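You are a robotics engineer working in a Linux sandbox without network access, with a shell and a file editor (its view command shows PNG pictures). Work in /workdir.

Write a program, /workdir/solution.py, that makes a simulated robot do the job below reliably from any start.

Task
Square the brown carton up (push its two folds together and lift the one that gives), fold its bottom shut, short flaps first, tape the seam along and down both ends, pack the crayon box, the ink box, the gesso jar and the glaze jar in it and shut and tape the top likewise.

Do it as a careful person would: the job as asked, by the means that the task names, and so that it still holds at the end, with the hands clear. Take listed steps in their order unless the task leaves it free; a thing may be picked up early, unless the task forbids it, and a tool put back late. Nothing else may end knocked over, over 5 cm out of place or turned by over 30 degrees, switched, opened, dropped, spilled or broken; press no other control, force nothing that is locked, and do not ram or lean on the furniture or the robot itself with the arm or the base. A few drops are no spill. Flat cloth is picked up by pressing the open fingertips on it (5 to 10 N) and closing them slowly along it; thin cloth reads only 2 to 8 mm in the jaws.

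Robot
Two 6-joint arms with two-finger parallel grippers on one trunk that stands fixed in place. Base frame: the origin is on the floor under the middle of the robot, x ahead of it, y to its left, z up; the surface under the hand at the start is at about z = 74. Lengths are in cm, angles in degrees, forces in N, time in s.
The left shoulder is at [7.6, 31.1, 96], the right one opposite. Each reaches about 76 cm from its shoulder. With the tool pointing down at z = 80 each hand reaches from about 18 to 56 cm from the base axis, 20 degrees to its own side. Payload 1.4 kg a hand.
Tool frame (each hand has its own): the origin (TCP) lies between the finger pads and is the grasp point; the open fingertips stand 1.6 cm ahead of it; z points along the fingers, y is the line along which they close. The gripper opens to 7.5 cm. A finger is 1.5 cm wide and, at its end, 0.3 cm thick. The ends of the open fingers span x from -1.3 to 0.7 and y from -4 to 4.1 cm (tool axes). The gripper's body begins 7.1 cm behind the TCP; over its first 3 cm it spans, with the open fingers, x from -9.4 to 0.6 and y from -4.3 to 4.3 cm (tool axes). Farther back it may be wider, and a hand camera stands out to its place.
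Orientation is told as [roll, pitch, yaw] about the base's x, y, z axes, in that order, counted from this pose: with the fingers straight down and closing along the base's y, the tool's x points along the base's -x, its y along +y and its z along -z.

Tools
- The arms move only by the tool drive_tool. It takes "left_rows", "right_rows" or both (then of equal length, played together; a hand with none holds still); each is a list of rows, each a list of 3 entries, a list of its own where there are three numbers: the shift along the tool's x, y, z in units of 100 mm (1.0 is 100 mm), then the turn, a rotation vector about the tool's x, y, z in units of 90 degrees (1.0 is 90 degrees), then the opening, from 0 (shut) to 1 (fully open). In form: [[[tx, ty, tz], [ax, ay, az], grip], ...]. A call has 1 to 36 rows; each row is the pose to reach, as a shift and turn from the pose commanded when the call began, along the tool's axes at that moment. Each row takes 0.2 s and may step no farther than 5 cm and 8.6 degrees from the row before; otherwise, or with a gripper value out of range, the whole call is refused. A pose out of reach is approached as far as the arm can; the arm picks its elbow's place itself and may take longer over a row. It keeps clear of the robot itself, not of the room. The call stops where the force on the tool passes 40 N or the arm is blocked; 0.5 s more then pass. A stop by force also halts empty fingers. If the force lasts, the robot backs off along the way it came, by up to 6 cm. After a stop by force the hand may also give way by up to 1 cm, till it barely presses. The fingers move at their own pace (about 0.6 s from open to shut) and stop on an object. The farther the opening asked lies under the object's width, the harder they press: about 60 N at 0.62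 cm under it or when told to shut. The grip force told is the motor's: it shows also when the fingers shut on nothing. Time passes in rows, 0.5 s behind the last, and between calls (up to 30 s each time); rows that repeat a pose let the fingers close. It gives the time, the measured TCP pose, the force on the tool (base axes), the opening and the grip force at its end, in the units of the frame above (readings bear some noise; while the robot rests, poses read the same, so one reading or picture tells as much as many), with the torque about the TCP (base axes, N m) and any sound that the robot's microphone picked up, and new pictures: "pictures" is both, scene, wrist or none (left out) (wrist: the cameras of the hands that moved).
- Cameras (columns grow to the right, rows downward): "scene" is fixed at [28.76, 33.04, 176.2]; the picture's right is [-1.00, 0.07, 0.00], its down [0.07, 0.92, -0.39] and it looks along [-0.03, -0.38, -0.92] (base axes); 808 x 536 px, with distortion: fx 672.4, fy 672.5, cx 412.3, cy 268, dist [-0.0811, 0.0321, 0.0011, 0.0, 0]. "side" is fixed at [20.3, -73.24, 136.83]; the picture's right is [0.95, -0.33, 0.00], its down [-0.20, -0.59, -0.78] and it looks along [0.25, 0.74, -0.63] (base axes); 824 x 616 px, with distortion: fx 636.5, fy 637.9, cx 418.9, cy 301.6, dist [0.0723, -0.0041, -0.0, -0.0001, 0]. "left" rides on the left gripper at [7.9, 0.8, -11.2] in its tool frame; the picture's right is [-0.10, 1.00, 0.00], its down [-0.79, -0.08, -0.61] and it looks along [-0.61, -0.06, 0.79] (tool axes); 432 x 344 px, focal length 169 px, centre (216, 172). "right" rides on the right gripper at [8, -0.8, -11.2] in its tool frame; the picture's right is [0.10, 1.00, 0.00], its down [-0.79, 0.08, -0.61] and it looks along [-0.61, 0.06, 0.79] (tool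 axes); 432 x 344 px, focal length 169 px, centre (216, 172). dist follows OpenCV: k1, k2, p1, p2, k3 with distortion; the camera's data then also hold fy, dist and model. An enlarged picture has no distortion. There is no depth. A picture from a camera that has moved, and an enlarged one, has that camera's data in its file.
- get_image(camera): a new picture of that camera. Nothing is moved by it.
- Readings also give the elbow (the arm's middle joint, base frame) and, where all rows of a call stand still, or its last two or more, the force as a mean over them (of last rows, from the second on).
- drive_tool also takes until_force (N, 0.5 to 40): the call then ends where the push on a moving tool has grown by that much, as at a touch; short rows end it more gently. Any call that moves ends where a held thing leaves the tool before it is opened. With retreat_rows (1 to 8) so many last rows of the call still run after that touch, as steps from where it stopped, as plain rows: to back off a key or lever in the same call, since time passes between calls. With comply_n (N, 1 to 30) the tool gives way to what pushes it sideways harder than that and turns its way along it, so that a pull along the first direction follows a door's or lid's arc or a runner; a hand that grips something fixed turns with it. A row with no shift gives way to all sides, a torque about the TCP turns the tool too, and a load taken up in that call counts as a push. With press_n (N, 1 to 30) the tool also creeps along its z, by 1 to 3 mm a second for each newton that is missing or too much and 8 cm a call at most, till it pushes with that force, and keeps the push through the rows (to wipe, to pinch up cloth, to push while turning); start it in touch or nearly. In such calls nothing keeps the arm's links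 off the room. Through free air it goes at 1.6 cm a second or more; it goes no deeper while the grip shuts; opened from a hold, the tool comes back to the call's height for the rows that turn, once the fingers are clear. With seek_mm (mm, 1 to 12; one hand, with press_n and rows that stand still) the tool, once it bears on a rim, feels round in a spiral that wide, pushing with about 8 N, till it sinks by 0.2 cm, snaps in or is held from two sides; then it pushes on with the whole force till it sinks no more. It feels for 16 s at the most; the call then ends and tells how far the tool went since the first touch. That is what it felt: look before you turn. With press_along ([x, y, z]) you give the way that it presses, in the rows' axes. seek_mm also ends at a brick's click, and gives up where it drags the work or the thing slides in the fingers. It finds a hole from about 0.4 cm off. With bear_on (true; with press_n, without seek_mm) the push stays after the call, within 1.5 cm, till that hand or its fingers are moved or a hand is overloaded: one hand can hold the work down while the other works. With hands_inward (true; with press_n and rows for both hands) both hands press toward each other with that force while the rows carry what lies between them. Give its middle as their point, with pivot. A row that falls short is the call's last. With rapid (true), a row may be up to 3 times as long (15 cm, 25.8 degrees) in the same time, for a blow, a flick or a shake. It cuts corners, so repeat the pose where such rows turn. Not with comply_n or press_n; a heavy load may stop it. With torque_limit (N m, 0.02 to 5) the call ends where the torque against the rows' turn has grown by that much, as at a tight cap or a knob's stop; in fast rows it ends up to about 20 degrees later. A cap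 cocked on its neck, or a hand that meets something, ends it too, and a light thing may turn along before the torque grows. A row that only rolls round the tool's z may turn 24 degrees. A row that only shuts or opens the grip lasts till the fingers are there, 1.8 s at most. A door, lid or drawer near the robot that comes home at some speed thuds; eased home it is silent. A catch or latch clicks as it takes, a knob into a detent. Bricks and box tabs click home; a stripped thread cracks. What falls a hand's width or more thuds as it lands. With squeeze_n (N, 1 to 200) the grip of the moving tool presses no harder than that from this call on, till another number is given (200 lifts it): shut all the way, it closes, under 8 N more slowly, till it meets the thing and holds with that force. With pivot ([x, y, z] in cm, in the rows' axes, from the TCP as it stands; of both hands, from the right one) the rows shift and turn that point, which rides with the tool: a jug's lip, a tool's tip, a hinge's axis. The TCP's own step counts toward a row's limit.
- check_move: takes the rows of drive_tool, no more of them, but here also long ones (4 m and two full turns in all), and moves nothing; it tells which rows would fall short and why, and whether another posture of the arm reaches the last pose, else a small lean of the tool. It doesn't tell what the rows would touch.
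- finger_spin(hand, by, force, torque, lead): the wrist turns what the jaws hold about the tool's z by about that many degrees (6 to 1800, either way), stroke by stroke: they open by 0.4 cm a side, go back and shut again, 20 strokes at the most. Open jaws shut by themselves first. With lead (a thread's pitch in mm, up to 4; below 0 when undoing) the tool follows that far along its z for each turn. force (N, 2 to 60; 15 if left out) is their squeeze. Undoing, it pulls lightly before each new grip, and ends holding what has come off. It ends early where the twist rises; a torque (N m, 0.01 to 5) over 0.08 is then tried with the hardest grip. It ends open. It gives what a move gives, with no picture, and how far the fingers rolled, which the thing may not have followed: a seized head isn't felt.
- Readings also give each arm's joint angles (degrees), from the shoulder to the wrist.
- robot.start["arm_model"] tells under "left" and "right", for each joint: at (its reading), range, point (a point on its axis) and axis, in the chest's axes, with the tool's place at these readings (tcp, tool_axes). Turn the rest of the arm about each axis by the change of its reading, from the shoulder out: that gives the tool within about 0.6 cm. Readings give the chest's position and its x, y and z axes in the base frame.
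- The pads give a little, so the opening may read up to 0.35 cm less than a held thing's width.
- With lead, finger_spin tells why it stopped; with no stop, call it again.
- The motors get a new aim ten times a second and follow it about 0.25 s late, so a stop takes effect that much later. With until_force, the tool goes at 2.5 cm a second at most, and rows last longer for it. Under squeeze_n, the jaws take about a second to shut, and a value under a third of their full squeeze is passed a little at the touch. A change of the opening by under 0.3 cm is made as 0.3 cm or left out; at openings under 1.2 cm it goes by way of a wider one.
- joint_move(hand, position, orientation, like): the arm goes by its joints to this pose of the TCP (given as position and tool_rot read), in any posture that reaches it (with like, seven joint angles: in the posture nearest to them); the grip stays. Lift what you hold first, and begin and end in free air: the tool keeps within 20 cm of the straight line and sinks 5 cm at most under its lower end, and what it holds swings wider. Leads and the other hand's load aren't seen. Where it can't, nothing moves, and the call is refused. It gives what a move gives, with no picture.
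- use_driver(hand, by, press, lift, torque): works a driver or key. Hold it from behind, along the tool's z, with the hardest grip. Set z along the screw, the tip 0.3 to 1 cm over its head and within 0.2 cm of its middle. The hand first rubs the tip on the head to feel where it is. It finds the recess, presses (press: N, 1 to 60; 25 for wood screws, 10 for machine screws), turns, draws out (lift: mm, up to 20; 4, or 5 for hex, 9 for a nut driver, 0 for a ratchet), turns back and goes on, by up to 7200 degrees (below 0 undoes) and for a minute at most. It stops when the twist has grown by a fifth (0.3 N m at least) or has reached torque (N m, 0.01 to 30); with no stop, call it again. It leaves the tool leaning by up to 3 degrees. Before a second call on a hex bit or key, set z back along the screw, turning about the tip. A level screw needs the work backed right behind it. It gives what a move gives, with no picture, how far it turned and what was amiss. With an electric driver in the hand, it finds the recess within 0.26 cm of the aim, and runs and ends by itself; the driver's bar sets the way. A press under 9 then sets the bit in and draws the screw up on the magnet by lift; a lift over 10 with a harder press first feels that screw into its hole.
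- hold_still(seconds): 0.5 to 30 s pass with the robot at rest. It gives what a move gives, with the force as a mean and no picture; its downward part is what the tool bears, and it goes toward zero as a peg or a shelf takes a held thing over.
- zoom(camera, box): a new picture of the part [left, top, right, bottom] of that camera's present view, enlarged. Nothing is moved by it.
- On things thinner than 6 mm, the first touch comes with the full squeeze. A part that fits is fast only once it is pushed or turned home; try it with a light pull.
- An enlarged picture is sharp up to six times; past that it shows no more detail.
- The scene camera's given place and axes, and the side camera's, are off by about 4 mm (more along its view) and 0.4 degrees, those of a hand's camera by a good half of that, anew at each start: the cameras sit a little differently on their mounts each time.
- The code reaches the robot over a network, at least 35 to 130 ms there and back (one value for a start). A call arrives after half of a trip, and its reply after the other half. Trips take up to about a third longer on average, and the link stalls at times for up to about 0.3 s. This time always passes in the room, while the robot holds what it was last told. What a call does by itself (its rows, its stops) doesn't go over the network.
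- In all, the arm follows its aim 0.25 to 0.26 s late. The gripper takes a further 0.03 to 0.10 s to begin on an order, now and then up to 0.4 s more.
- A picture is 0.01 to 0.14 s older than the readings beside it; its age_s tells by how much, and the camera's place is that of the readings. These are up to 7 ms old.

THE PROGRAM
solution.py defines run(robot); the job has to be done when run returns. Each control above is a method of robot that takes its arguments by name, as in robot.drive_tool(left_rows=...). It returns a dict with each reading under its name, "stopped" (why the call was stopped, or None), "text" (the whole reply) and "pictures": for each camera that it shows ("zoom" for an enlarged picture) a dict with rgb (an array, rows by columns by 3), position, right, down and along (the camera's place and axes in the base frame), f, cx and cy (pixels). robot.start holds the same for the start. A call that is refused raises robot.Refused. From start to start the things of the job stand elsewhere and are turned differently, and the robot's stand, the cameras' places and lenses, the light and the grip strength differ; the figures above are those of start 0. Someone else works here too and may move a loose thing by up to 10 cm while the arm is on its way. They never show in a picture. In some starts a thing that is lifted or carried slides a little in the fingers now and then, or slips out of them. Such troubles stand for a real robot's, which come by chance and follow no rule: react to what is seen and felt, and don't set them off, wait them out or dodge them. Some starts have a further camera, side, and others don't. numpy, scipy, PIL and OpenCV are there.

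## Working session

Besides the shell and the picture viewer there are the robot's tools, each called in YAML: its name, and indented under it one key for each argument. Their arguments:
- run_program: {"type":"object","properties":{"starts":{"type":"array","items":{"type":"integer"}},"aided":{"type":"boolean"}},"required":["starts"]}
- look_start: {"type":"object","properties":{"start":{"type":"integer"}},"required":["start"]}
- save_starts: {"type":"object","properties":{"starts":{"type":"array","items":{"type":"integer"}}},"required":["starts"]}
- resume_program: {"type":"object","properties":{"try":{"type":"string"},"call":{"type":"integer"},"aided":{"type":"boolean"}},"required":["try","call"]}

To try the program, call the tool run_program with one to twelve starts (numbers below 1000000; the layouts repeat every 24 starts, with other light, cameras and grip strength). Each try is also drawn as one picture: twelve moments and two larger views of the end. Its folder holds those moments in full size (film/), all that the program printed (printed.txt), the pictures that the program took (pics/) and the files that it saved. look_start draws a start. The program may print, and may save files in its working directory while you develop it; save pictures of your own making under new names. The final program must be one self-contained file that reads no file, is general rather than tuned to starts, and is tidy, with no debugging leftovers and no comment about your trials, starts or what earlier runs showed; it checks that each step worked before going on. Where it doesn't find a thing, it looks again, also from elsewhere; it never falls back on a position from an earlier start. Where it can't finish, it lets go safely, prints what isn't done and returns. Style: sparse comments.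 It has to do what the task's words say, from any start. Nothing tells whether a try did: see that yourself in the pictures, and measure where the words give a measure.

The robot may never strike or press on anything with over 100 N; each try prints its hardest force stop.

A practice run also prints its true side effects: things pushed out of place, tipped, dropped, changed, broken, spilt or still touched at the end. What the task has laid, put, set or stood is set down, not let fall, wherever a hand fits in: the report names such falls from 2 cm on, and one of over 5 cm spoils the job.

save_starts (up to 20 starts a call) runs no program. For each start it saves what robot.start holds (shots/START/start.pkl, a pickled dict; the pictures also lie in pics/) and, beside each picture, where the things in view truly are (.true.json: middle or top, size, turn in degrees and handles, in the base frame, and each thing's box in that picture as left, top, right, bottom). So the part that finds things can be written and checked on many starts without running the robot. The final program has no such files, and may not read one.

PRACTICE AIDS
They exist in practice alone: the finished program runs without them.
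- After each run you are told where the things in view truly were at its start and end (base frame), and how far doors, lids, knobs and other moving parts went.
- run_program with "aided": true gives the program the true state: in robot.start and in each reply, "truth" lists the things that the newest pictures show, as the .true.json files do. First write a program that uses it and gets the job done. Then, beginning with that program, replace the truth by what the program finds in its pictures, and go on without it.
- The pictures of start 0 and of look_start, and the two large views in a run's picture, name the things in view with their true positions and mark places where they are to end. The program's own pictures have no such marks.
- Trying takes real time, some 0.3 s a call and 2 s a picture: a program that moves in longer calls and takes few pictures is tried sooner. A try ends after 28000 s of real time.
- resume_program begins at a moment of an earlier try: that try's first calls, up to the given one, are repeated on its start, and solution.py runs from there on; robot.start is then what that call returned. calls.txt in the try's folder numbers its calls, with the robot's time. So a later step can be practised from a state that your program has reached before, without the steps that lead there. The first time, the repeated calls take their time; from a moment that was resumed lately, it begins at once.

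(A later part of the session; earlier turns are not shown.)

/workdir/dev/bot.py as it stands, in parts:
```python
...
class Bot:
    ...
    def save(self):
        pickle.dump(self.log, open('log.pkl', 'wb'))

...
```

```bash
cd /workdir; cat src/a_geometry.py src/c_rig.py
```

```text
"""Squares up a carton, tapes its bottom, packs the paint kit in it and tapes the top.

Lengths are in cm, angles in degrees, forces in N. Poses are 4 x 4 matrices in the base frame,
as the cameras see it once arms and cameras have been calibrated against each other.
"""
import re
from copy import deepcopy
from itertools import product

import cv2
import numpy as np
from scipy import ndimage
from scipy.spatial.transform import Rotation

EX, EY, EZ = np.eye(3)
ZERO = np.zeros(3)
DOWN = np.diag([-1.0, 1.0, -1.0])
SIGN = {'left': 1.0, 'right': -1.0}
OTHER = {'left': 'right', 'right': 'left'}


class Trouble(Exception):
    """A step did not go as planned."""


# ---------------------------------------------------------------- geometry

def norm(v):
    return np.linalg.norm(v, axis=-1)


def unit(v):
    return np.asarray(v, float) / norm(v)[..., None]


def sin(a):
    return np.sin(np.radians(a))


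def cos(a):
    return np.cos(np.radians(a))


def bearing(v):
    return np.degrees(np.arctan2(v[1], v[0]))


def wrap(a, period=360.0):
    return (a + period / 2) % period - period / 2


def rot(axis, angle=1.0):
    return cv2.Rodrigues(np.asarray(axis, float) * np.radians(angle))[0]


def rotvec(R):
    return np.degrees(Rotation.from_matrix(R).as_rotvec())


def pose(p=(0, 0, 0), R=np.eye(3)):
    T = np.eye(4)
    T[:3, :3], T[:3, 3] = R, p
    return T


def level(p, yaw=0.0):
    return pose(p, rot(EZ, yaw))


def nudge(x):
    return pose(x[:3], rot(x[3:]))


def inv(T):
    return pose(-T[:3, :3].T @ T[:3, 3], T[:3, :3].T)


def at(T, p):
    return np.asarray(p, float) @ T[:3, :3].T + T[:3, 3]


def moved(T, shift):
    return pose(T[:3, 3] + shift, T[:3, :3])


def apart(A, B):
    """The distance and the turn between two poses."""
    trace = np.trace(A[:3, :3].T @ B[:3, :3])
    return norm(A[:3, 3] - B[:3, 3]), np.degrees(np.arccos(np.clip((trace - 1) / 2, -1, 1)))


def blend(A, B, s):
    return pose(A[:3, 3] * (1 - s) + B[:3, 3] * s, A[:3, :3] @ rot(rotvec(A[:3, :3].T @ B[:3, :3]), s))


def axes(z, x):
    z = unit(z)
    x = unit(x - z * np.dot(x, z))
    return np.column_stack([x, np.cross(z, x), z])


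def tool(p, yaw=0.0, pitch=0.0, roll=0.0, twist=0.0, point=(0, 0, 0)):
    """The tool with its `point` at p; from straight down, pitch points it ahead and roll to the left."""
    R = rot(EZ, yaw) @ rot(EY, -pitch) @ rot(EX, roll) @ DOWN @ rot(EZ, twist)
    return pose(p - R @ point, R)


def carried(T, balls):
    return np.column_stack([at(T, balls[:, :3]), balls[:, 3]])


def beads(a, b, radius, count):
    return np.column_stack([np.linspace(a, b, count), np.full(count, radius)])


def ball_gap(A, B):
    return (norm(A[:, None, :3] - B[None, :, :3]) - A[:, None, 3] - B[None, :, 3]).min()


class Block:
    """A box to keep clear of."""

    def __init__(self, T, low, high):
        self.back, self.low, self.high = inv(T), np.array(low, float), np.array(high, float)

    def gap(self, balls):
        P = at(self.back, balls[:, :3])
        out = np.maximum(self.low - P, P - self.high)
        return (norm(np.maximum(out, 0)) + np.minimum(out.max(1), 0) - balls[:, 3]).min()


# ---------------------------------------------------------------- arms

FINGER = np.array([(0, 0.15, 1.1, 0.55), (-0.6, 0.4, -0.6, 1.0), (-0.8, 0.7, -2.6, 1.3), (-3.0, 0.7, -2.8, 1.2),
                   (-1.0, 1.2, -5.2, 1.6), (-5.0, 1.0, -4.8, 1.5), (-8.2, 1.2, -6.2, 1.7)])
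PALM = np.array([(x, y, -8.2, 2.0) for x in (-7.6, -4.4, -1.2) for y in (-2.6, 2.6)]
                + [(-4.4, 0, -12, 3.2), (-4.4, 0, -16.6, 3.8), (8.5, 0, -12, 2.4), (5, 0, -13.2, 1.2), (1.5, 0, -14, 1.2)])
SPAN = 7.5
TIP = np.array([0, 0, 1.6])


def hand_balls(grip):
    finger = FINGER + [0, grip * SPAN / 2, 0, 0]
    return np.vstack([finger, finger * [1, -1, 1, 1], PALM])


class Arm:
    """Kinematics, softness and calibration of one arm. Joints: turn, shoulder, elbow, pitch, swing, roll."""
    UPPER, FORE, BEND, WRIST, HAND, OFFSET = 26.4, 25.22, 13.76, 7.39, 16.64, 4.39
    LOW = np.array([-148.0, -88, 24, -88, 2, -118])
    HIGH = np.array([173.0, 118, 175, 88, 178, 118])
    # Degrees per N m: what the motors give, and what gives behind them without showing in the readings.
    GIVE = np.degrees(1 / np.array([350, 350, 350, 13.5, 13.5, 10]))
    FLEX = np.array([0, 0.04, 0.04, 0.25, 0.75, 1.0])

    def __init__(self, side):
        self.sign = -SIGN[side]
        self.base = np.array([6.0, 30.0 * SIGN[side], 96.0])
        self.calibrate(np.zeros(18))

    def calibrate(self, x):
        self.offsets, self.mount = x[:6], nudge(x[6:12])
        self.stand = pose(self.base) @ nudge(x[12:]) @ pose(-self.base)

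    def links(self, q):
        """A point on each joint's axis, those axes and the tool, for an ideal arm."""
        s, turned = self.sign, rot(EZ, self.sign * q[0])
        pitched = turned @ rot(EY, q[1] + q[2] + q[3])
        shoulder = self.base + 2.0 * turned[:, 0]
        elbow = shoulder + self.UPPER * turned @ rot(EY, q[1])[:, 2]
        wrist = elbow + self.FORE * turned @ rot(EY, q[1] + q[2] - self.BEND)[:, 2]
        swing = wrist + self.WRIST * pitched[:, 2]
        R = pitched @ rot(EX, s * (q[4] - 90)) @ rot(EZ, s * q[5])
        return (np.array([self.base, shoulder, elbow, wrist, swing, swing]),
                np.array([s * EZ, *[turned[:, 1]] * 3, s * pitched[:, 0], s * R[:, 2]]),
                pose(swing + R @ [self.OFFSET, 0, self.HAND], R))

    def ideal_joints(self, T):
        s, R = self.sign, T[:3, :3]
        v = T[:3, 3] - R @ [self.OFFSET, 0, self.HAND] - self.base
        M = rot(EZ, -bearing(v)) @ R
        pitch = 110 + wrap(bearing([M[2, 2], M[0, 2]]) - 110)
        out, up = norm(v[:2]) - 2.0 - self.WRIST * sin(pitch), v[2] - self.WRIST * cos(pitch)
        stretch = (out ** 2 + up ** 2 - self.UPPER ** 2 - self.FORE ** 2) / (2 * self.UPPER * self.FORE)
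        knee = np.degrees(np.arccos(np.clip(stretch, -1, 1)))
        shoulder = bearing([up, out]) - bearing([self.UPPER + self.FORE * cos(knee), self.FORE * sin(knee)])
        elbow = knee + self.BEND - 100 * max(stretch - 1, 0)
        swing = 90 - s * np.degrees(np.arcsin(np.clip(M[1, 2], -1, 1)))
        return np.array([s * bearing(v), shoulder, elbow, pitch - shoulder - elbow, swing, s * bearing([M[1, 1], M[1, 0]])])

    def joints(self, T):
        return self.ideal_joints(inv(self.stand) @ T)

    def place(self, q):
        return self.stand @ self.links(q)[2]

    def sag(self, q):
        P, A, T = self.links(q)
        masses = [(1.0, (P[1] + P[2]) / 2, 2), (1.0, (P[2] + P[3]) / 2, 3), (0.5, P[4], 4), (0.9, at(T, [-3, 0, -10]), 6)]
        lever = sum(kg * (p - P) * (np.arange(6) < above)[:, None] for kg, p, above in masses)
        return self.FLEX * 0.0981 * (A[:, 1] * lever[:, 0] - A[:, 0] * lever[:, 1])

    def to_readings(self, T):
        q = self.joints(T)
        return self.links(q - self.offsets - self.sag(q))[2]

    def from_readings(self, T, command=None):
        q = self.ideal_joints(T)
        strain = 0 if command is None else (q - self.ideal_joints(command)) * self.FLEX / self.GIVE
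        return self.place(q + self.offsets + self.sag(q + self.offsets) + strain)

    def pushing(self, T, *loads):
        """The aim under which the tool stands at T while it exerts each (force, point of the tool)."""
        q = self.joints(T)
        P, A, U = self.links(q)
        torque = sum((A * np.cross(at(U, point) - P, force)).sum(1) for force, point in loads) / 100
        return self.place(q + (self.GIVE + self.FLEX) * torque) @ inv(self.stand @ U) @ T

    def margin(self, q):
        return min(np.minimum(a - self.LOW, self.HIGH - a).min() for a in (q, q - self.offsets))

    def balls(self, q, grip=0.0, load=None):
        """Hand, load, wrist motor, forearm and, as the last five, the upper arm."""
        P, A, T = self.links(q)
        hand = hand_balls(grip) if load is None else np.vstack([hand_balls(grip), load])
        motor = beads(P[4] - 5 * self.sign * A[4], P[4] - 7.5 * self.sign * A[4], 3.3, 2)
        return carried(self.stand, np.vstack([carried(T, hand), motor, beads(P[4], P[3], 4.2, 3), beads(P[3], P[2], 4.2, 6)[1:],
                                              beads(P[2], P[1], 4.8, 6)[1:]]))
# ---------------------------------------------------------------- moving and looking

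TRUNK = [Block(np.eye(4), [-8, -46, 0], [16.4, 46, 86]), Block(np.eye(4), [-8, -3.5, 0], [-1.5, 3.5, 200])]
PARK = {'left': tool([22, 58, 100], 40, 20), 'right': tool([22, -55, 100], -40, 20)}


def between(last, station, count):
    return [{side: blend(last[side], T, (i + 1) / count) for side, T in station.items()} for i in range(count)]


def spaced(last, stations, cm, deg):
    """Steps of at most that size from the hands' last poses through the stations."""
    steps = []
    for station in stations:
        steps += between(last, station, int((np.array([apart(last[side], T) for side, T in station.items()]) / [cm, deg]).max()) + 1)
        last = station
    return steps


class Rig:
    """The robot, spoken to in calibrated poses."""

    def __init__(self, robot):
        self.robot, self.now = robot, robot.start
        self.arm = {side: Arm(side) for side in SIGN}
        self.sent = {side: self.reading(side) for side in SIGN}
        self.grip = {side: min(1.0, self.width(side) / SPAN) for side in SIGN}
        self.load, self.weight, self.aims = dict.fromkeys(SIGN), dict.fromkeys(SIGN, (ZERO, ZERO)), {}
        self.adrift, self.stop = set(), {}
        self.lens = {camera: View(robot.start['pictures'][camera]) for camera in ('scene', *SIGN)}
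        self.mount = {side: inv(self.sent[side]) @ self.lens[side].T for side in SIGN}
        self.scene_error = np.eye(4)
        self.heard = ''

    def reading(self, side):
        R = Rotation.from_euler('xyz', self.now[side + '_tool_rot'], degrees=True).as_matrix()
        return pose(self.now[side + '_position'], R @ DOWN)

    def tcp(self, side):
        return self.arm[side].from_readings(self.reading(side), self.sent[side])

    def aim(self, side):
        return self.aims[side] if side in self.aims else self.tcp(side)

    def width(self, side):
        return self.now[side + '_grip_width']

    def balls(self, side, loaded=True):
        arm = self.arm[side]
        return arm.balls(arm.joints(self.tcp(side)), min(1.0, self.width(side) / SPAN), self.load[side] if loaded else None)

    def play(self, steps, **options):
        """Sends the hands through their poses, a step to a row, bearing what they carry."""
        told = [{side: self.arm[side].to_readings(self.arm[side].pushing(T, self.weight[side])) for side, T in step.items()} for step in steps]
        told, self.heard = spaced(self.sent, told, 4.9, 8.5), ''
        while told:
            batch, told = told[:36], told[36:]
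            rows = {side + '_rows': [[(D[:3, 3] / 10).tolist(), (rotvec(D[:3, :3]) / 90).tolist(), float(self.grip[side])]
                                     for D in (inv(self.sent[side]) @ step[side] for step in batch)] for side in batch[0]}
            try:
                self.now = self.robot.drive_tool(pictures='none', **rows, **options)
            except self.robot.Refused as refusal:
                raise Trouble(f'a move was refused: {refusal}')
            self.heard += str(self.now.get('heard') or '')
            self.stop.update({side: self.tcp(side) for side in SIGN if self.now['stopped'] or self.width(side) > 1})
            short = np.zeros(2)
            if self.now['stopped'] or 'out of reach' in self.now['text']:
                short = np.array(re.findall(r'short by ([\d.]+) cm and ([\d.]+) deg', self.now['text']) or [(9, 9)], float)
                self.adrift = set(SIGN)
            if self.now['stopped'] or (short > [1, 3]).any():
                self.sent.update({side: self.reading(side) for side in batch[0]})
                self.aims.update({side: self.tcp(side) for side in batch[0]})
                raise Trouble(f'a move was cut short: {self.now["stopped"] or "out of reach"}')
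            self.sent.update(batch[-1])
        self.aims.update(steps[-1])

    def glide(self, *stations, cm=2.5, deg=6.0, rest=0, **options):
        """Straight moves through the stations, each a pose for one hand or both."""
        for station in stations:
            for side, T in station.items():
                if self.arm[side].margin(self.arm[side].joints(T)) < 0:
                    raise Trouble(f'a pose is out of reach of the {side} arm')
        steps = [{side: self.aim(side) for side in SIGN}]
        for step in spaced(steps[0], stations, cm, deg):
            # A stretched arm has to swing its elbow far for a short step, and would stray if it hurried.
            last = steps[-1]
            swing = max(abs(self.arm[side].joints(T) - self.arm[side].joints(last[side]))[:3].max() for side, T in step.items())
            steps += between(last, step, int(swing / (4 * cm)) + 1)
        self.play(steps[1:] + steps[-1:] * rest, **options)

    def settle(self, poses, points, within=0.07):
        """Corrects the aims until each hand's point stands where its pose has it. Returns the corrections."""
        trims = dict.fromkeys(poses, ZERO)
        for _ in range(6):
            self.glide({side: moved(T, trims[side]) for side, T in poses.items()}, cm=1.0, rest=1)
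            misses = {side: at(T, points[side]) - at(self.tcp(side), points[side]) for side, T in poses.items()}
            if all(abs(miss[2]) < within and norm(miss) < 3 * within for miss in misses.values()):
                break
            trims = {side: np.clip(trims[side] + 0.8 * misses[side], -1.2, 1.2) for side in poses}
        return trims

    def jaws(self, side, grip, **options):
        self.grip[side] = grip
        self.play([{side: self.aim(side)}] * 2, **options)
        return self.width(side)

    def wait(self, seconds):
        self.now = self.robot.hold_still(seconds=seconds)

    def clearance(self, side, q, blocks, other=None, grip=None, load=None):
        balls = self.arm[side].balls(q, self.grip[side] if grip is None else grip, self.load[side] if load is None else load)
        gaps = [block.gap(balls) for block in blocks] + [block.gap(balls[:-5]) - 1 for block in TRUNK]
        return min(gaps + ([] if other is None else [ball_gap(balls, other) - 1.5]))

    def route(self, side, start, goal, blocks):
        """Postures that lead round the blocks and the other arm."""
        arm, other = self.arm[side], self.balls(OTHER[side]) + [0, 0, 0, 3.5]
        room = lambda q: self.clearance(side, q, blocks, other)
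        ends = [(q, room(q)) for q in (start, goal)]
        need = lambda q: min([3.0] + [gap - 0.3 + 0.06 * norm(q - end) for end, gap in ends])

        def free(a, b):
            shares = np.linspace(0, 1, int(abs(b - a).max() / 2.5) + 2)[1:]
            return all(room(q) >= need(q) for q in a + np.outer(shares, b - a))

        if free(start, goal):
            return [start, goal]
        random, trees = np.random.default_rng(0), ([[start]], [[goal]])
        for attempt in range(1500):
            tree, far = trees[attempt % 2], trees[1 - attempt % 2]
            q = start + (goal - start) * random.random() + random.normal(size=6) * min(45, 10 + attempt / 4)
            branch = min(tree, key=lambda b: norm(b[-1] - q))
            q = branch[-1] + (q - branch[-1]) * min(1, 40 / norm(q - branch[-1]))
            if arm.margin(q) > 5 and free(branch[-1], q):
                tree.append(branch + [q])
                link = min(far, key=lambda b: norm(b[-1] - q))
                if free(q, link[-1]):
                    way = (tree[-1] + link[::-1])[::1 if attempt % 2 == 0 else -1]
                    short, i = way[:1], 0
                    while i < len(way) - 1:
                        i = next(j for j in range(len(way) - 1, i, -1) if j == i + 1 or free(way[i], way[j]))
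                        short.append(way[i])
                    return short
        raise Trouble(f'the {side} arm finds no free way')

    def travel(self, side, T, blocks, cm=3.8, deg=7.5):
        arm = self.arm[side]
        if arm.margin(arm.joints(T)) < 0:
            raise Trouble(f'a pose is out of reach of the {side} arm')
        way = self.route(side, arm.joints(self.aim(side)), arm.joints(T), blocks)
        path = []
        for a, b in zip(way, way[1:]):
            probe = [arm.place(q) for q in np.linspace(a, b, 11)]
            count = int(10 * (np.array([apart(A, B) for A, B in zip(probe, probe[1:])]) / [cm, deg]).max()) + 1
            path += [arm.place(q) for q in np.linspace(a, b, count + 1)[1:]]
        self.play([{side: T} for T in path + path[-1:]])
        if side in self.adrift:
            self.anchor(side)

    def anchor(self, side):
        """After a stop the pose that the arm was last told is unknown; an absolute move sets it anew."""
        T = self.sent[side]
        angles = Rotation.from_matrix(T[:3, :3] @ DOWN).as_euler('xyz', degrees=True)
        try:
            self.now = self.robot.joint_move(hand=side, position=T[:3, 3].tolist(), orientation=angles.tolist(),
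                                             like=list(self.now[side + '_joint angles']))
            self.adrift.discard(side)
        except self.robot.Refused:
            pass

    def camera_pose(self, camera):
        if camera == 'scene':
            return self.lens[camera].T @ self.scene_error
        return self.tcp(camera) @ self.mount[camera] @ self.arm[camera].mount

    def view(self, camera, target=None, radius=None):
        """A new picture; with a target, enlarged to that radius round it."""
        T = self.camera_pose(camera)
        if target is None:
            picture = self.robot.get_image(camera=camera)['pictures'][camera]
        else:
            whole = self.lens[camera].at(T)
            half = np.clip(radius * whole.scale(target) / whole.size[1], 0.08, 0.5) * whole.size
            middle = np.clip(whole.pixels(target), half, whole.size - half)
            box = np.r_[middle - half, middle + half].astype(int).tolist()
            picture = self.robot.zoom(camera=camera, box=box)['pictures']['zoom']
        return View(picture, T, np.vstack([self.balls(side, False) for side in SIGN]))
```

```bash
cd /workdir; cat src/e_things.py src/f_bench.py
```

```text
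# ---------------------------------------------------------------- the things

class Thing:
    """Something that rests on the table. Its state `x` begins with x, y, yaw and the table's height.

    `width` is what the jaws read on it, `balls` cover it, and `weight` is a force with the point where it acts.
    """

    def __init__(self, name, solids, colour, top, spin, width=0.0, balls=None, weight=(1.0, ZERO), rest=np.eye(4)):
        self.name, self.solids, self.colour, self.top, self.spin = name, solids, colour, top, spin
        self.width, self.balls, self.weight, self.rest = width, balls, weight, rest
        self.length = max((np.ptp(solid.edges[:, 0]) for solid in solids), default=0)
        self.x = np.zeros(4)
        self.steps = [1, 1, spin, 0]

    def frame(self, x=None):
        x = self.x if x is None else x
        return level([x[0], x[1], x[3]], x[2])

    def parts(self, x=None):
        return [(solid, self.frame(x) @ self.rest) for solid in self.solids]

    def shape(self, x=None, screens=()):
        return Shape(self.parts(x), screens)

    def fit(self, views, reach, turn, screens=(), steps=None):
        """The state near the known one that suits the pictures best, and how well it does."""
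        build = lambda x: self.shape(x, screens)
        views = clearest(build(self.x), views, 5)
        x = sweep(build, self.x, views[:3], reach, turn if self.spin else 0, self.spin or 1)
        x = refine(build, x, views, steps or self.steps)
        edge, colour, sight = build(x).quality(views)
        return x, edge * (sight > 0.25) + 0.25 * min(colour, 0)


def box(name, size, colour):
    """The ways in which a box can rest: flat, and on its side."""
    ways = []
    for half in np.array([size, np.take(size, [0, 2, 1])]) / 2:
        balls = beads(half * [-0.6, 0, 1], half * [0.6, 0, 1], half[1:].max(), 3)
        ways.append(Thing(name, [slab(half * [-1, -1, 0], half * [1, 1, 2], colour, 0.5)], colour, 2 * half[2], 10, 2 * half[1], balls))
    return ways


def jar(name, colour):
    """The ways in which a jar can rest: upright, and on its side."""
    return [Thing(name, [drum((0, 0), 2.5, 0, 4, colour, 0.5)], colour, 4.0, 0, 5.0, np.array([(0, 0, 2, 2.7)])),
            Thing(name, [drum((0, 0), 2.5, -2, 2, None, 0.5)], colour, 5.0, 10, 4.0, np.array([(0, 0, 2.5, 2.7)]),
                  rest=pose(2.5 * EZ, rot(EX, 90)))]


class Leaflet(Thing):
    def __init__(self):
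        super().__init__('leaflet', [slab((0, -21, -0.3), (30.2, 21, 0), None, 1.5)], None, 26.2, 3)

    def frame(self, x=None):
        return super().frame(x) @ pose(R=rot(EY, -60))


# The tape gun as it lies, from under the middle of its roll; x runs from the handle toward the roller.
HANDLE, ROLLER, ROLLER_RADIUS = np.array([-12.6, -2.6, 2.8]), np.array([10.55, -6.0, 2.8]), 1.15


def tape_gun():
    solids = [slab(HANDLE - [6.4, 0.98, 1.55], HANDLE + [6.4, 0.98, 1.7], 'red', 0.7), drum((0, 0), 5.35, 0.4, 5.2, 'tape', 0.7),
              drum((0, 0), 3.77, 0.3, 5.3, 'red', 0.7), drum(ROLLER[:2], ROLLER_RADIUS, 0.35, 5.25, 'dark', 0.5)]
    balls = np.array([(x, -2.6, 2.8, 2.0) for x in (-17.4, -14.6, -11.6, -8.6, -5.6)]
                     + [(3 * cos(a), 3 * sin(a), 2.8, 2.9) for a in range(0, 360, 52)]
                     + [(*p, z, 1.5) for p in ((6.4, -4.1), (6.4, -1.6), (10.3, -5.6)) for z in (1.3, 4.2)] + [(9.4, -3.4, 1.1, 1.1)])
    return Thing('tape gun', solids, 'red', 5.3, 4, 2.0, balls, (4.8, np.array([-2.6, -1.1, 2.8])))


def goods():
    return [box('crayon box', (10.5, 5.0, 2.4), 'blue'), box('ink box', (9.5, 4.5, 3.6), 'red'),
            jar('gesso jar', 'white'), jar('glaze jar', 'yellow')]


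def ways_of(thing):
    return next(ways for ways in goods() if ways[0].name == thing.name)


LENGTH, WIDTH, HEIGHT, FLAP, BOARD = 22.0, 16.0, 10.1, 8.0, 0.35
FAR, RIGHT, NEAR, LEFT = range(4)
SHORT, LONG = (LEFT, RIGHT), (NEAR, FAR)
WALLS = {size: slab((0, -HEIGHT / 2, 0), (size, HEIGHT / 2, BOARD), 'card', 1.0) for size in (LENGTH, WIDTH)}
FLAPS = {size: slab((0.3, 0, 0), (size - 0.3, FLAP, BOARD), 'card', 1.0) for size in (LENGTH, WIDTH)}


class Carton(Thing):
    """Its state goes on with the corner's angle (90 is square) and how far each upper flap is folded in.

    While it lies on its side, the flaps that point away from the robot count as the upper ones.
    """

    def __init__(self):
        super().__init__('carton', [], 'card', 1.0, 3)
        self.x = np.array([0, 0, 0, 0, 2.0, 0, 0, 0, 0])
        self.lying, self.lower = True, np.zeros(4)
        self.steps = [1, 1, 3, 0, 4, 0, 0, 0, 0]

    def frame(self, x=None):
        """About its middle: y along it, z through it toward the upper flaps."""
        x = self.x if x is None else x
        if self.lying:
            return super().frame(x) @ pose((BOARD + WIDTH / 2 * sin(x[4])) * EZ, rot(EY, 90))
        return super().frame(x) @ pose((HEIGHT / 2 + max(BOARD, FLAP * cos(self.lower[FAR]))) * EZ)

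    def rim(self, spot=()):
        return self.frame(np.r_[spot, self.x[len(spot):]]) @ pose(HEIGHT / 2 * EZ)

    def parts(self, x=None):
        x = self.x if x is None else x
        across = np.array([-sin(x[4]), -cos(x[4]), 0]) * WIDTH
        T, start, parts = self.frame(x), (LENGTH * EY - across) / 2, []
        for side, size, up, down in zip((-LENGTH * EY, across, LENGTH * EY, -across), (LENGTH, WIDTH) * 2, x[5:], self.lower):
            wall = T @ pose(start, np.column_stack([unit(side), -EZ, np.cross(EZ, unit(side))]))
            hinge = HEIGHT / 2 - (BOARD if size == WIDTH else 0)
            parts += [(WALLS[size], wall), (FLAPS[size], wall @ pose([0, hinge, 0], rot(EX, -down))),
                      (FLAPS[size], wall @ pose([size, -hinge, 0], rot(EZ, 180) @ rot(EX, -up)))]
            start = start + side
        return parts

    def bent(self, flaps, angle):
        """Its shape with some upper flaps at another angle."""
        x = self.x.copy()
        x[[5 + flap for flap in flaps]] = angle
        return self.shape(x)

    def scan(self, views, flaps, angles):
        """Sets these upper flaps to whichever of the angles suits the pictures best."""
        self.x[[5 + flap for flap in flaps]] = max(angles, key=lambda angle: self.bent(flaps, angle).explains(views))

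    def tip_over(self):
        if self.lying:
            self.x[4:], self.lower = [180 - self.x[4], *self.lower], self.x[5:].copy()
        self.lying = not self.lying


# ---------------------------------------------------------------- the bench: what is where

UNSEEN = [Block(np.eye(4), [15, -100, 0], [150, 100, 80]), Block(pose([53, 0, 74], rot(EY, 30)), [0, -60, 0], [20, 25, 34])]
FOUND = 0.3


def best(options, merit, enough):
    """The first option that is good enough, else the best one, each with its merit before it."""
    found = (-np.inf, None)
    for option in options:
        found = max(found, (merit(option), option), key=lambda entry: entry[0])
        if found[0] >= enough:
            break
    return found


def choose(options, merit, enough, what):
    value, option = best(options, merit, enough)
    if value < -1:
        raise Trouble(f'there is no room or reach to {what}')
    return option


class Touched:
    """A shape that the fingertips may touch, and the rest of the arm not."""

    def __init__(self, shape):
        self.gap = lambda balls: shape.gap(balls[balls[:, 3] > 1.05])


class Bench:
    def __init__(self, robot):
        self.rig = Rig(robot)
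        self.carton, self.gun, self.leaflet, self.loose = Carton(), tape_gun(), Leaflet(), [ways[0] for ways in goods()]
        self.table, self.mat, self.front, self.right = 74.0, None, None, None

    def survey(self):
        views = calibrate(self.rig, UNSEEN)
        votes, grid = colour_plan(views, 'mat', self.table)
        cells = grid[ndimage.binary_opening(votes > 0.6)]
        if len(cells) < 300:
            raise Trouble('the mat is not to be seen')
        self.mat = np.array([cells.min(0), cells.max(0)])
        self.front, self.right = self.mat[0]
        things = [self.carton, self.gun, *self.loose]
        for thing in things:
            self.discover(thing, views)
        self.table = np.median([thing.fit(views, 0, 0, steps=[*thing.steps[:3], 1])[0][3] for thing in things[1:]]) + 0.05
        self.leaflet.x[:2] = self.front + 31, self.mat[:, 1].mean()
        for thing in things + [self.leaflet]:
            thing.x[3] = self.table
        self.leaflet.x, quality = self.leaflet.fit(views, 12, 15)
        if quality < FOUND:
            self.see(self.leaflet)

    def inland(self, P):
        """How far points lie inside the mat's edges."""
        return np.minimum(P[..., :2] - self.mat[0], self.mat[1] - P[..., :2]).min(-1)

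    def others(self, thing):
        return [other for other in [self.carton, self.gun, *self.loose] if other is not thing and other.x[3]]

    def fit(self, thing, views, reach, turn):
        """Like the thing's own fit, but minding what hides it, where the others are and where the mat ends."""
        x, quality = thing.fit(views, reach, turn, self.carton.parts() if self.carton in self.others(thing) else [])
        alone = all(norm(x[:2] - other.x[:2]) > 3 for other in self.others(thing) if other is not self.carton)
        return x, quality * alone * (1 if self.inland(x) > -5 else 0.6)

    def discover(self, thing, views):
        """Seeks a thing all over the table, by its colour first."""
        middle = np.array([self.front + 16, -15, self.table])
        for attempt in range(3):
            votes, grid = colour_plan(views, thing.colour, self.table + thing.top)
            for other in self.others(thing):
                votes[(norm(grid[:, :, None] - other.shape().faces[::2, :2]) < 2).any(2)] = 0
            votes = ndimage.uniform_filter(votes * (0.4 + (self.inland(grid) >= 0)), (24, 30) if thing is self.carton else 5)
            fits = []
            for _ in range(4 + 4 * attempt):
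                thing.x = np.r_[grid.reshape(-1, 2)[votes.argmax()], 0, self.table, thing.x[4:]]
                votes[norm(grid - thing.x[:2]) < 7] = 0
                fits.append(self.fit(thing, views, *((7, 60) if thing is self.carton else (3.5, 180))))
                thing.x, quality = max(fits, key=lambda entry: entry[1])
                if quality > 1.5 * FOUND:
                    break
            if quality > FOUND:
                return
            views = views + self.look_round(middle + [0, 25 * (-1) ** attempt, 0], 45, 30 * attempt)
        raise Trouble(f'the {thing.name} is not to be seen')

    def blocks(self, carton=True):
        """What a travelling hand keeps clear of: the table with all that is low, the leaflet and the carton."""
        if not self.leaflet.x[3]:
            return UNSEEN
        K = self.carton.frame()
        outline = at(inv(K), self.carton.shape().edges)
        blocks = [Block(np.eye(4), [self.front - 3, -100, 0], [150, 100, self.table + 5]), self.board()]
        return blocks + [Block(K, outline.min(0), outline.max(0))] * carton

    def board(self):
        return Block(self.leaflet.frame(), [0, -21, -25], [30.2, 21, 0])

    def neighbours(self, *others):
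        """What a working hand keeps clear of."""
        return [self.board()] + [thing.shape() for thing in [self.gun, self.carton, *self.loose] if thing not in others]

    def merit(self, side, poses, blocks, grip=0.0, other=None, load=None):
        """The least room, in cm, that these poses leave to the blocks and to the joints' ends."""
        arm = self.rig.arm[side]
        return min(min(arm.margin(q) / 3 - 1, self.rig.clearance(side, q, blocks, other, grip, load)) for q in map(arm.joints, poses))

    def travel(self, side, T):
        self.rig.travel(side, T, self.blocks())

    def watch(self, side, target, home, slants=(45, 35, 55, 25), glance=0):
        """Takes a hand to where its camera sees the target from about the bearing `home`, by `glance` to its left."""
        rig, blocks, other = self.rig, self.blocks(), self.rig.balls(OTHER[side]) + [0, 0, 0, 5]
        options = [tool(target + far * rot(EZ, way) @ rot(EY, slant)[:, 2], way + 180 - glance, slant - 14, point=rig.mount[side][:3, 3])
                   for way in home + np.array([0, 20, -20, 45, -45, 75, -75]) for slant in slants for far in (40, 34, 46, 28)]
        room, T = best(options, lambda T: self.merit(side, [T], blocks, rig.grip[side], other), 3)
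        self.travel(side, T if room > 0 else PARK[side])

    def look(self, target, radius):
        """Pictures from each camera that has the target before it."""
        rig, views = self.rig, []
        for camera, lens in rig.lens.items():
            view = lens.at(rig.camera_pose(camera))
            if (abs(view.pixels(target) / view.size - 0.5) < 0.5).all() and (camera == 'scene' or norm(view.eye - target) < 60):
                views.append(rig.view(camera, target, radius))
        return views or [rig.view('scene')]

    def look_round(self, target, radius, swerve=0):
        for side in SIGN:
            if self.rig.load[side] is None and norm(self.rig.arm[side].base - target) < 78:
                self.watch(side, target, bearing(self.rig.arm[side].base - target) - SIGN[side] * (20 - swerve))
        return self.look(target, radius)

    def see(self, thing, reach=11, views=None):
        """Finds a thing near where it was, if need be from elsewhere. Returns the pictures that showed it."""
        middle = thing.shape().middle
        radius = reach + norm(thing.shape().edges - middle).max() * 0.8
        views = views or self.look(middle, radius)
        for looks, swerve in enumerate((0, 40, -30, None)):
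            x, quality = self.fit(thing, views, reach, 60 if looks else 20)
            if quality > FOUND - 0.025 * looks * (thing is self.carton):
                thing.x = x
                return views
            if swerve is not None:
                views = self.look_round(middle, radius + 10, swerve)
        if not thing.colour:
            raise Trouble(f'the {thing.name} is not to be seen')
        self.discover(thing, views + [self.rig.view('scene')])
        return views

    def park(self, *sides):
        for side in sides:
            self.travel(side, PARK[side])

    def hover(self, thing, poses):
        """Takes hands to their poses(), which depend on where the thing is, until it is seen to have stayed there."""
        for _ in range(4):
            before, aims = thing.frame(), poses()
            for side, T in aims.items():
                self.travel(side, T)
            self.see(thing)
            shift, turn = apart(before, thing.frame())
            if shift < 2 and turn < 10:
                for side, T in poses().items():
                    if np.max(np.array(apart(self.rig.aim(side), T)) / [2, 10]) > 1:
                        self.travel(side, T)
                return
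        raise Trouble(f'the {thing.name} does not stay in its place')

    def inspect(self, flaps=(), corner=False):
        """Looks the carton over, with the hands out of the way, and measures the angles named."""
        carton = self.carton
        views = self.look_round(carton.shape().middle, 28)
        if corner:
            fits = []
            for carton.x[4] in (90, 70, 45, 20, 2):
                fits.append(carton.fit(views, 12, 21))
            carton.x = max(fits, key=lambda entry: entry[1])[0]
        carton.x = carton.fit(views, 9, 21)[0]
        for flap in flaps:
            carton.scan(views, [flap], np.arange(-18, 95, 4))
        self.see(carton, 2, views)
        return views

    def spots(self, lying, wish=(41, -12), yaws=(0,)):
        """Places (x, y, yaw) near the wish that leave the squared carton room to lie or to stand, the best first."""
        depth = 2 * FLAP + HEIGHT if lying else WIDTH + 1
        others = np.vstack([thing.shape().edges for thing in [self.gun, self.leaflet, *self.loose]])
        others = others[others[:, 2] < self.table + 5.5]

        def worth(p):
            beyond = abs(at(inv(level([*p[:2], 0], p[2])), others)[:, :2]) - np.array([depth, LENGTH + 1]) / 2
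            room = (norm(np.maximum(beyond, 0)) + np.minimum(beyond.max(1), 0)).min()
            return 4 * min(room, 2) + 0.6 * min(room, 4.5) + 1.5 * min(p[0] - 7.5 - self.front, 0) - 0.4 * norm(p[:2] - wish)

        places = sorted(np.array(list(product(np.arange(35.0, 54), np.arange(-28.0, -4, 1.5), yaws))), key=worth, reverse=True)
        return [p for p in places[:100 * len(yaws)] if worth(p) > worth(places[0]) - 5]

    def ranked(self, room, wish, yaws):
        """Those places, led by the ones that have enough room(spot) for a step."""
        return sorted(self.spots(False, wish, yaws), key=lambda spot: max(1 - room(spot), 0))

    def withdraw(self):
        """Opens the jaws a little and backs empty hands away from what they may touch."""
        rig = self.rig
        for side in SIGN:
            T = rig.tcp(side)
            if rig.load[side] is None and rig.clearance(side, rig.arm[side].joints(T), self.blocks()) < 1:
                rig.jaws(side, min(1.0, max(rig.grip[side], rig.width(side) / SPAN + 0.15)))
                options = [moved(T, 3 * unit(rise * EZ - T[:3, 2])) for rise in (0.3, 1, 0)]
                rig.glide({side: T}, {side: max(options, key=lambda T: self.merit(side, [T], []))}, cm=1.5)
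```

```bash
cd /workdir; python3 - <<'E'
from PIL import Image, ImageDraw
import glob
names=['235_zoom','238_zoom','239_zoom','240_zoom','249_zoom','250_zoom','251_zoom','254_zoom','256_zoom','259_zoom','261_zoom','262_scene']
W,H=426,320
im=Image.new('RGB',(W*3,H*4))
for i,n in enumerate(names):
    a=Image.open(f'runs/070_start221/pics/{n}.png').convert('RGB'); a.thumbnail((W,H))
    im.paste(a,((i%3)*W,(i//3)*H)); ImageDraw.Draw(im).text(((i%3)*W+3,(i//3)*H+3),n,fill='yellow')
im.save('tmp/v221.png')
E
sed -n 195,232p runs/070_start221/calls.txt | tr '\n' ';'
```

```text
195 510.8 s zoom;196 516.5 s drive_tool;197 518.6 s drive_tool;198 518.7 s zoom;199 518.8 s zoom;200 519.0 s zoom;201 530.9 s drive_tool;202 534.2 s drive_tool;203 534.3 s zoom;204 534.5 s zoom;205 534.6 s zoom;206 539.6 s drive_tool;207 542.3 s drive_tool;208 546.1 s drive_tool;209 548.0 s drive_tool;210 549.4 s drive_tool;211 554.3 s drive_tool;212 558.6 s drive_tool;213 558.7 s zoom;214 558.8 s zoom;215 558.9 s zoom;216 568.5 s drive_tool;217 572.4 s drive_tool;218 572.5 s zoom;219 574.8 s drive_tool;220 574.9 s zoom;221 577.8 s drive_tool;222 578.0 s zoom;223 581.9 s drive_tool;224 582.0 s zoom;225 583.1 s get_image;226 589.5 s drive_tool;227 596.5 s drive_tool;228 596.6 s zoom;229 596.8 s zoom;230 596.9 s zoom;231 612.6 s drive_tool;232 612.7 s zoom;
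```

View /workdir/tmp/v221.png

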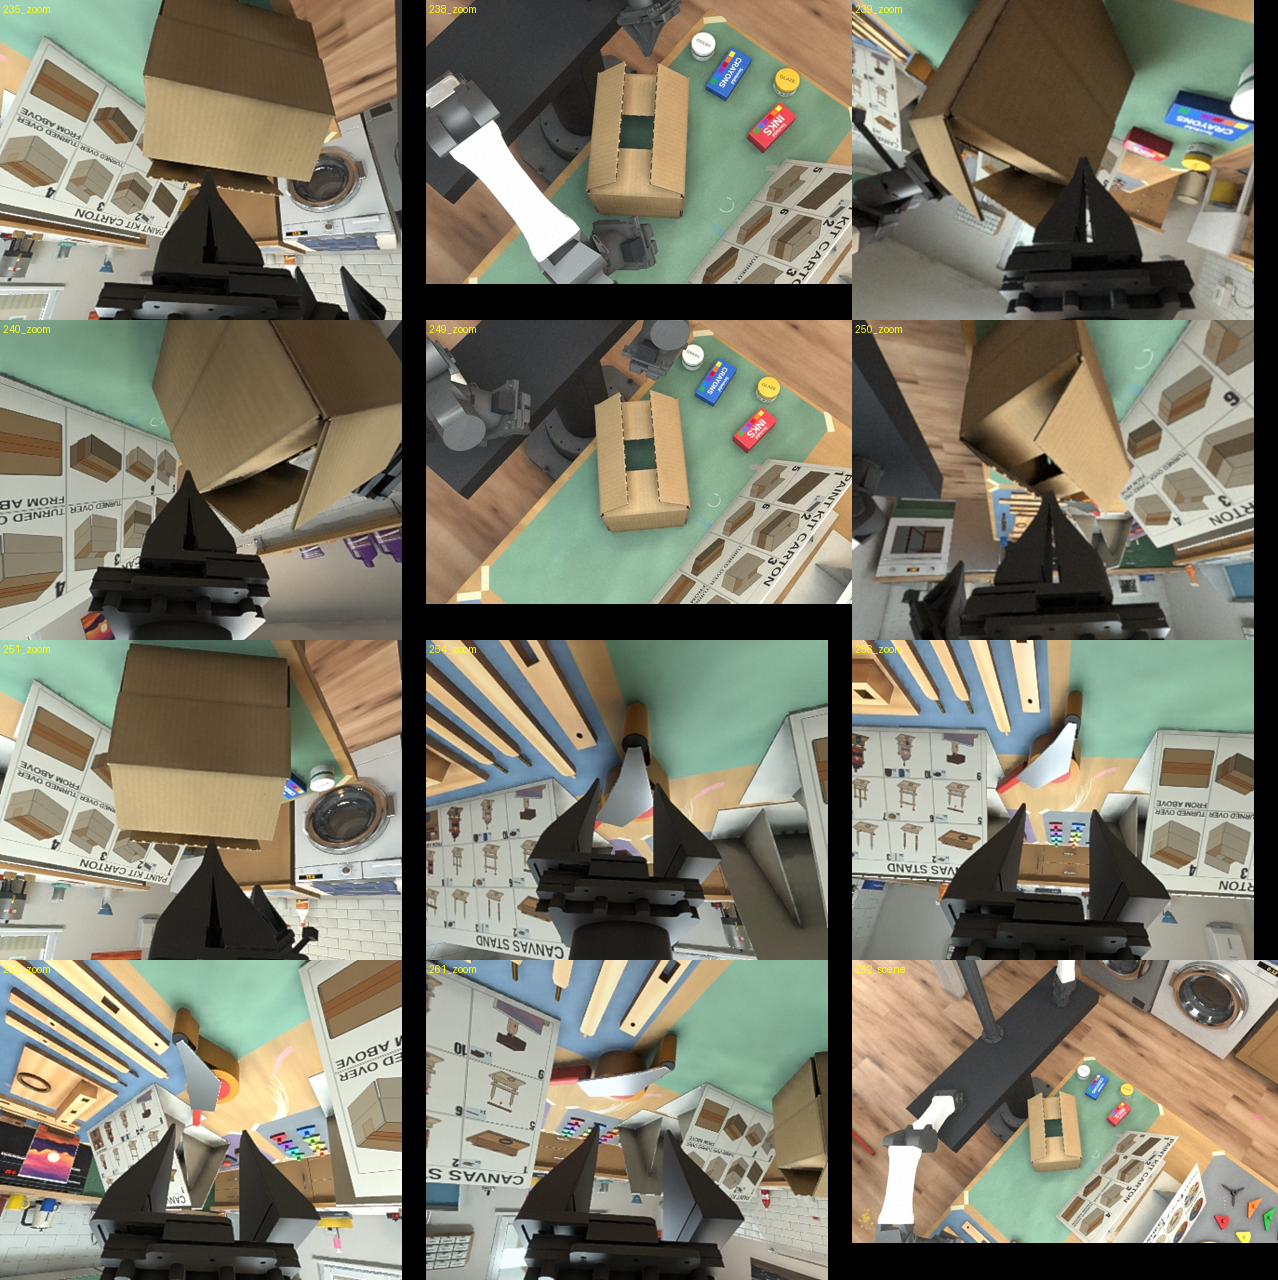

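```bash
cd /workdir; python3 - <<'E'
from PIL import Image, ImageDraw
import glob
names=['187_zoom','188_zoom','199_zoom','200_zoom','203_zoom','204_zoom','205_zoom','207_zoom','208_zoom','209_zoom','213_zoom','214_scene']
W,H=426,320
im=Image.new('RGB',(W*3,H*4))
for i,n in enumerate(names):
    a=Image.open(f'runs/070_start221/pics/{n}.png').convert('RGB'); a.thumbnail((W,H))
    im.paste(a,((i%3)*W,(i//3)*H)); ImageDraw.Draw(im).text(((i%3)*W+3,(i//3)*H+3),n,fill='yellow')
im.save('tmp/v221.png')
E
sed -n 150,195p runs/070_start221/calls.txt | tr '\n' ';'
```

```text
150 409.4 s drive_tool;151 410.6 s drive_tool;152 412.5 s drive_tool;153 413.5 s drive_tool;154 419.8 s drive_tool;155 419.9 s zoom;156 420.1 s zoom;157 422.8 s drive_tool;158 424.2 s drive_tool;159 425.3 s drive_tool;160 426.5 s drive_tool;161 428.5 s drive_tool;162 430.1 s drive_tool;163 436.4 s drive_tool;164 442.6 s drive_tool;165 445.2 s hold_still;166 445.4 s zoom;167 445.5 s zoom;168 448.4 s drive_tool;169 449.2 s joint_move;170 449.3 s zoom;171 449.4 s zoom;172 449.6 s zoom;173 453.1 s drive_tool;174 453.1 s zoom;175 453.3 s zoom;176 453.4 s zoom;177 457.7 s drive_tool;178 457.8 s zoom;179 457.9 s zoom;180 458.1 s zoom;181 459.8 s get_image;182 467.9 s drive_tool;183 468.7 s joint_move;184 473.0 s drive_tool;185 473.1 s zoom;186 473.3 s zoom;187 473.4 s zoom;188 488.0 s drive_tool;189 488.1 s zoom;190 488.2 s zoom;191 505.9 s drive_tool;192 510.4 s drive_tool;193 510.5 s zoom;194 510.7 s zoom;195 510.8 s zoom;
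```

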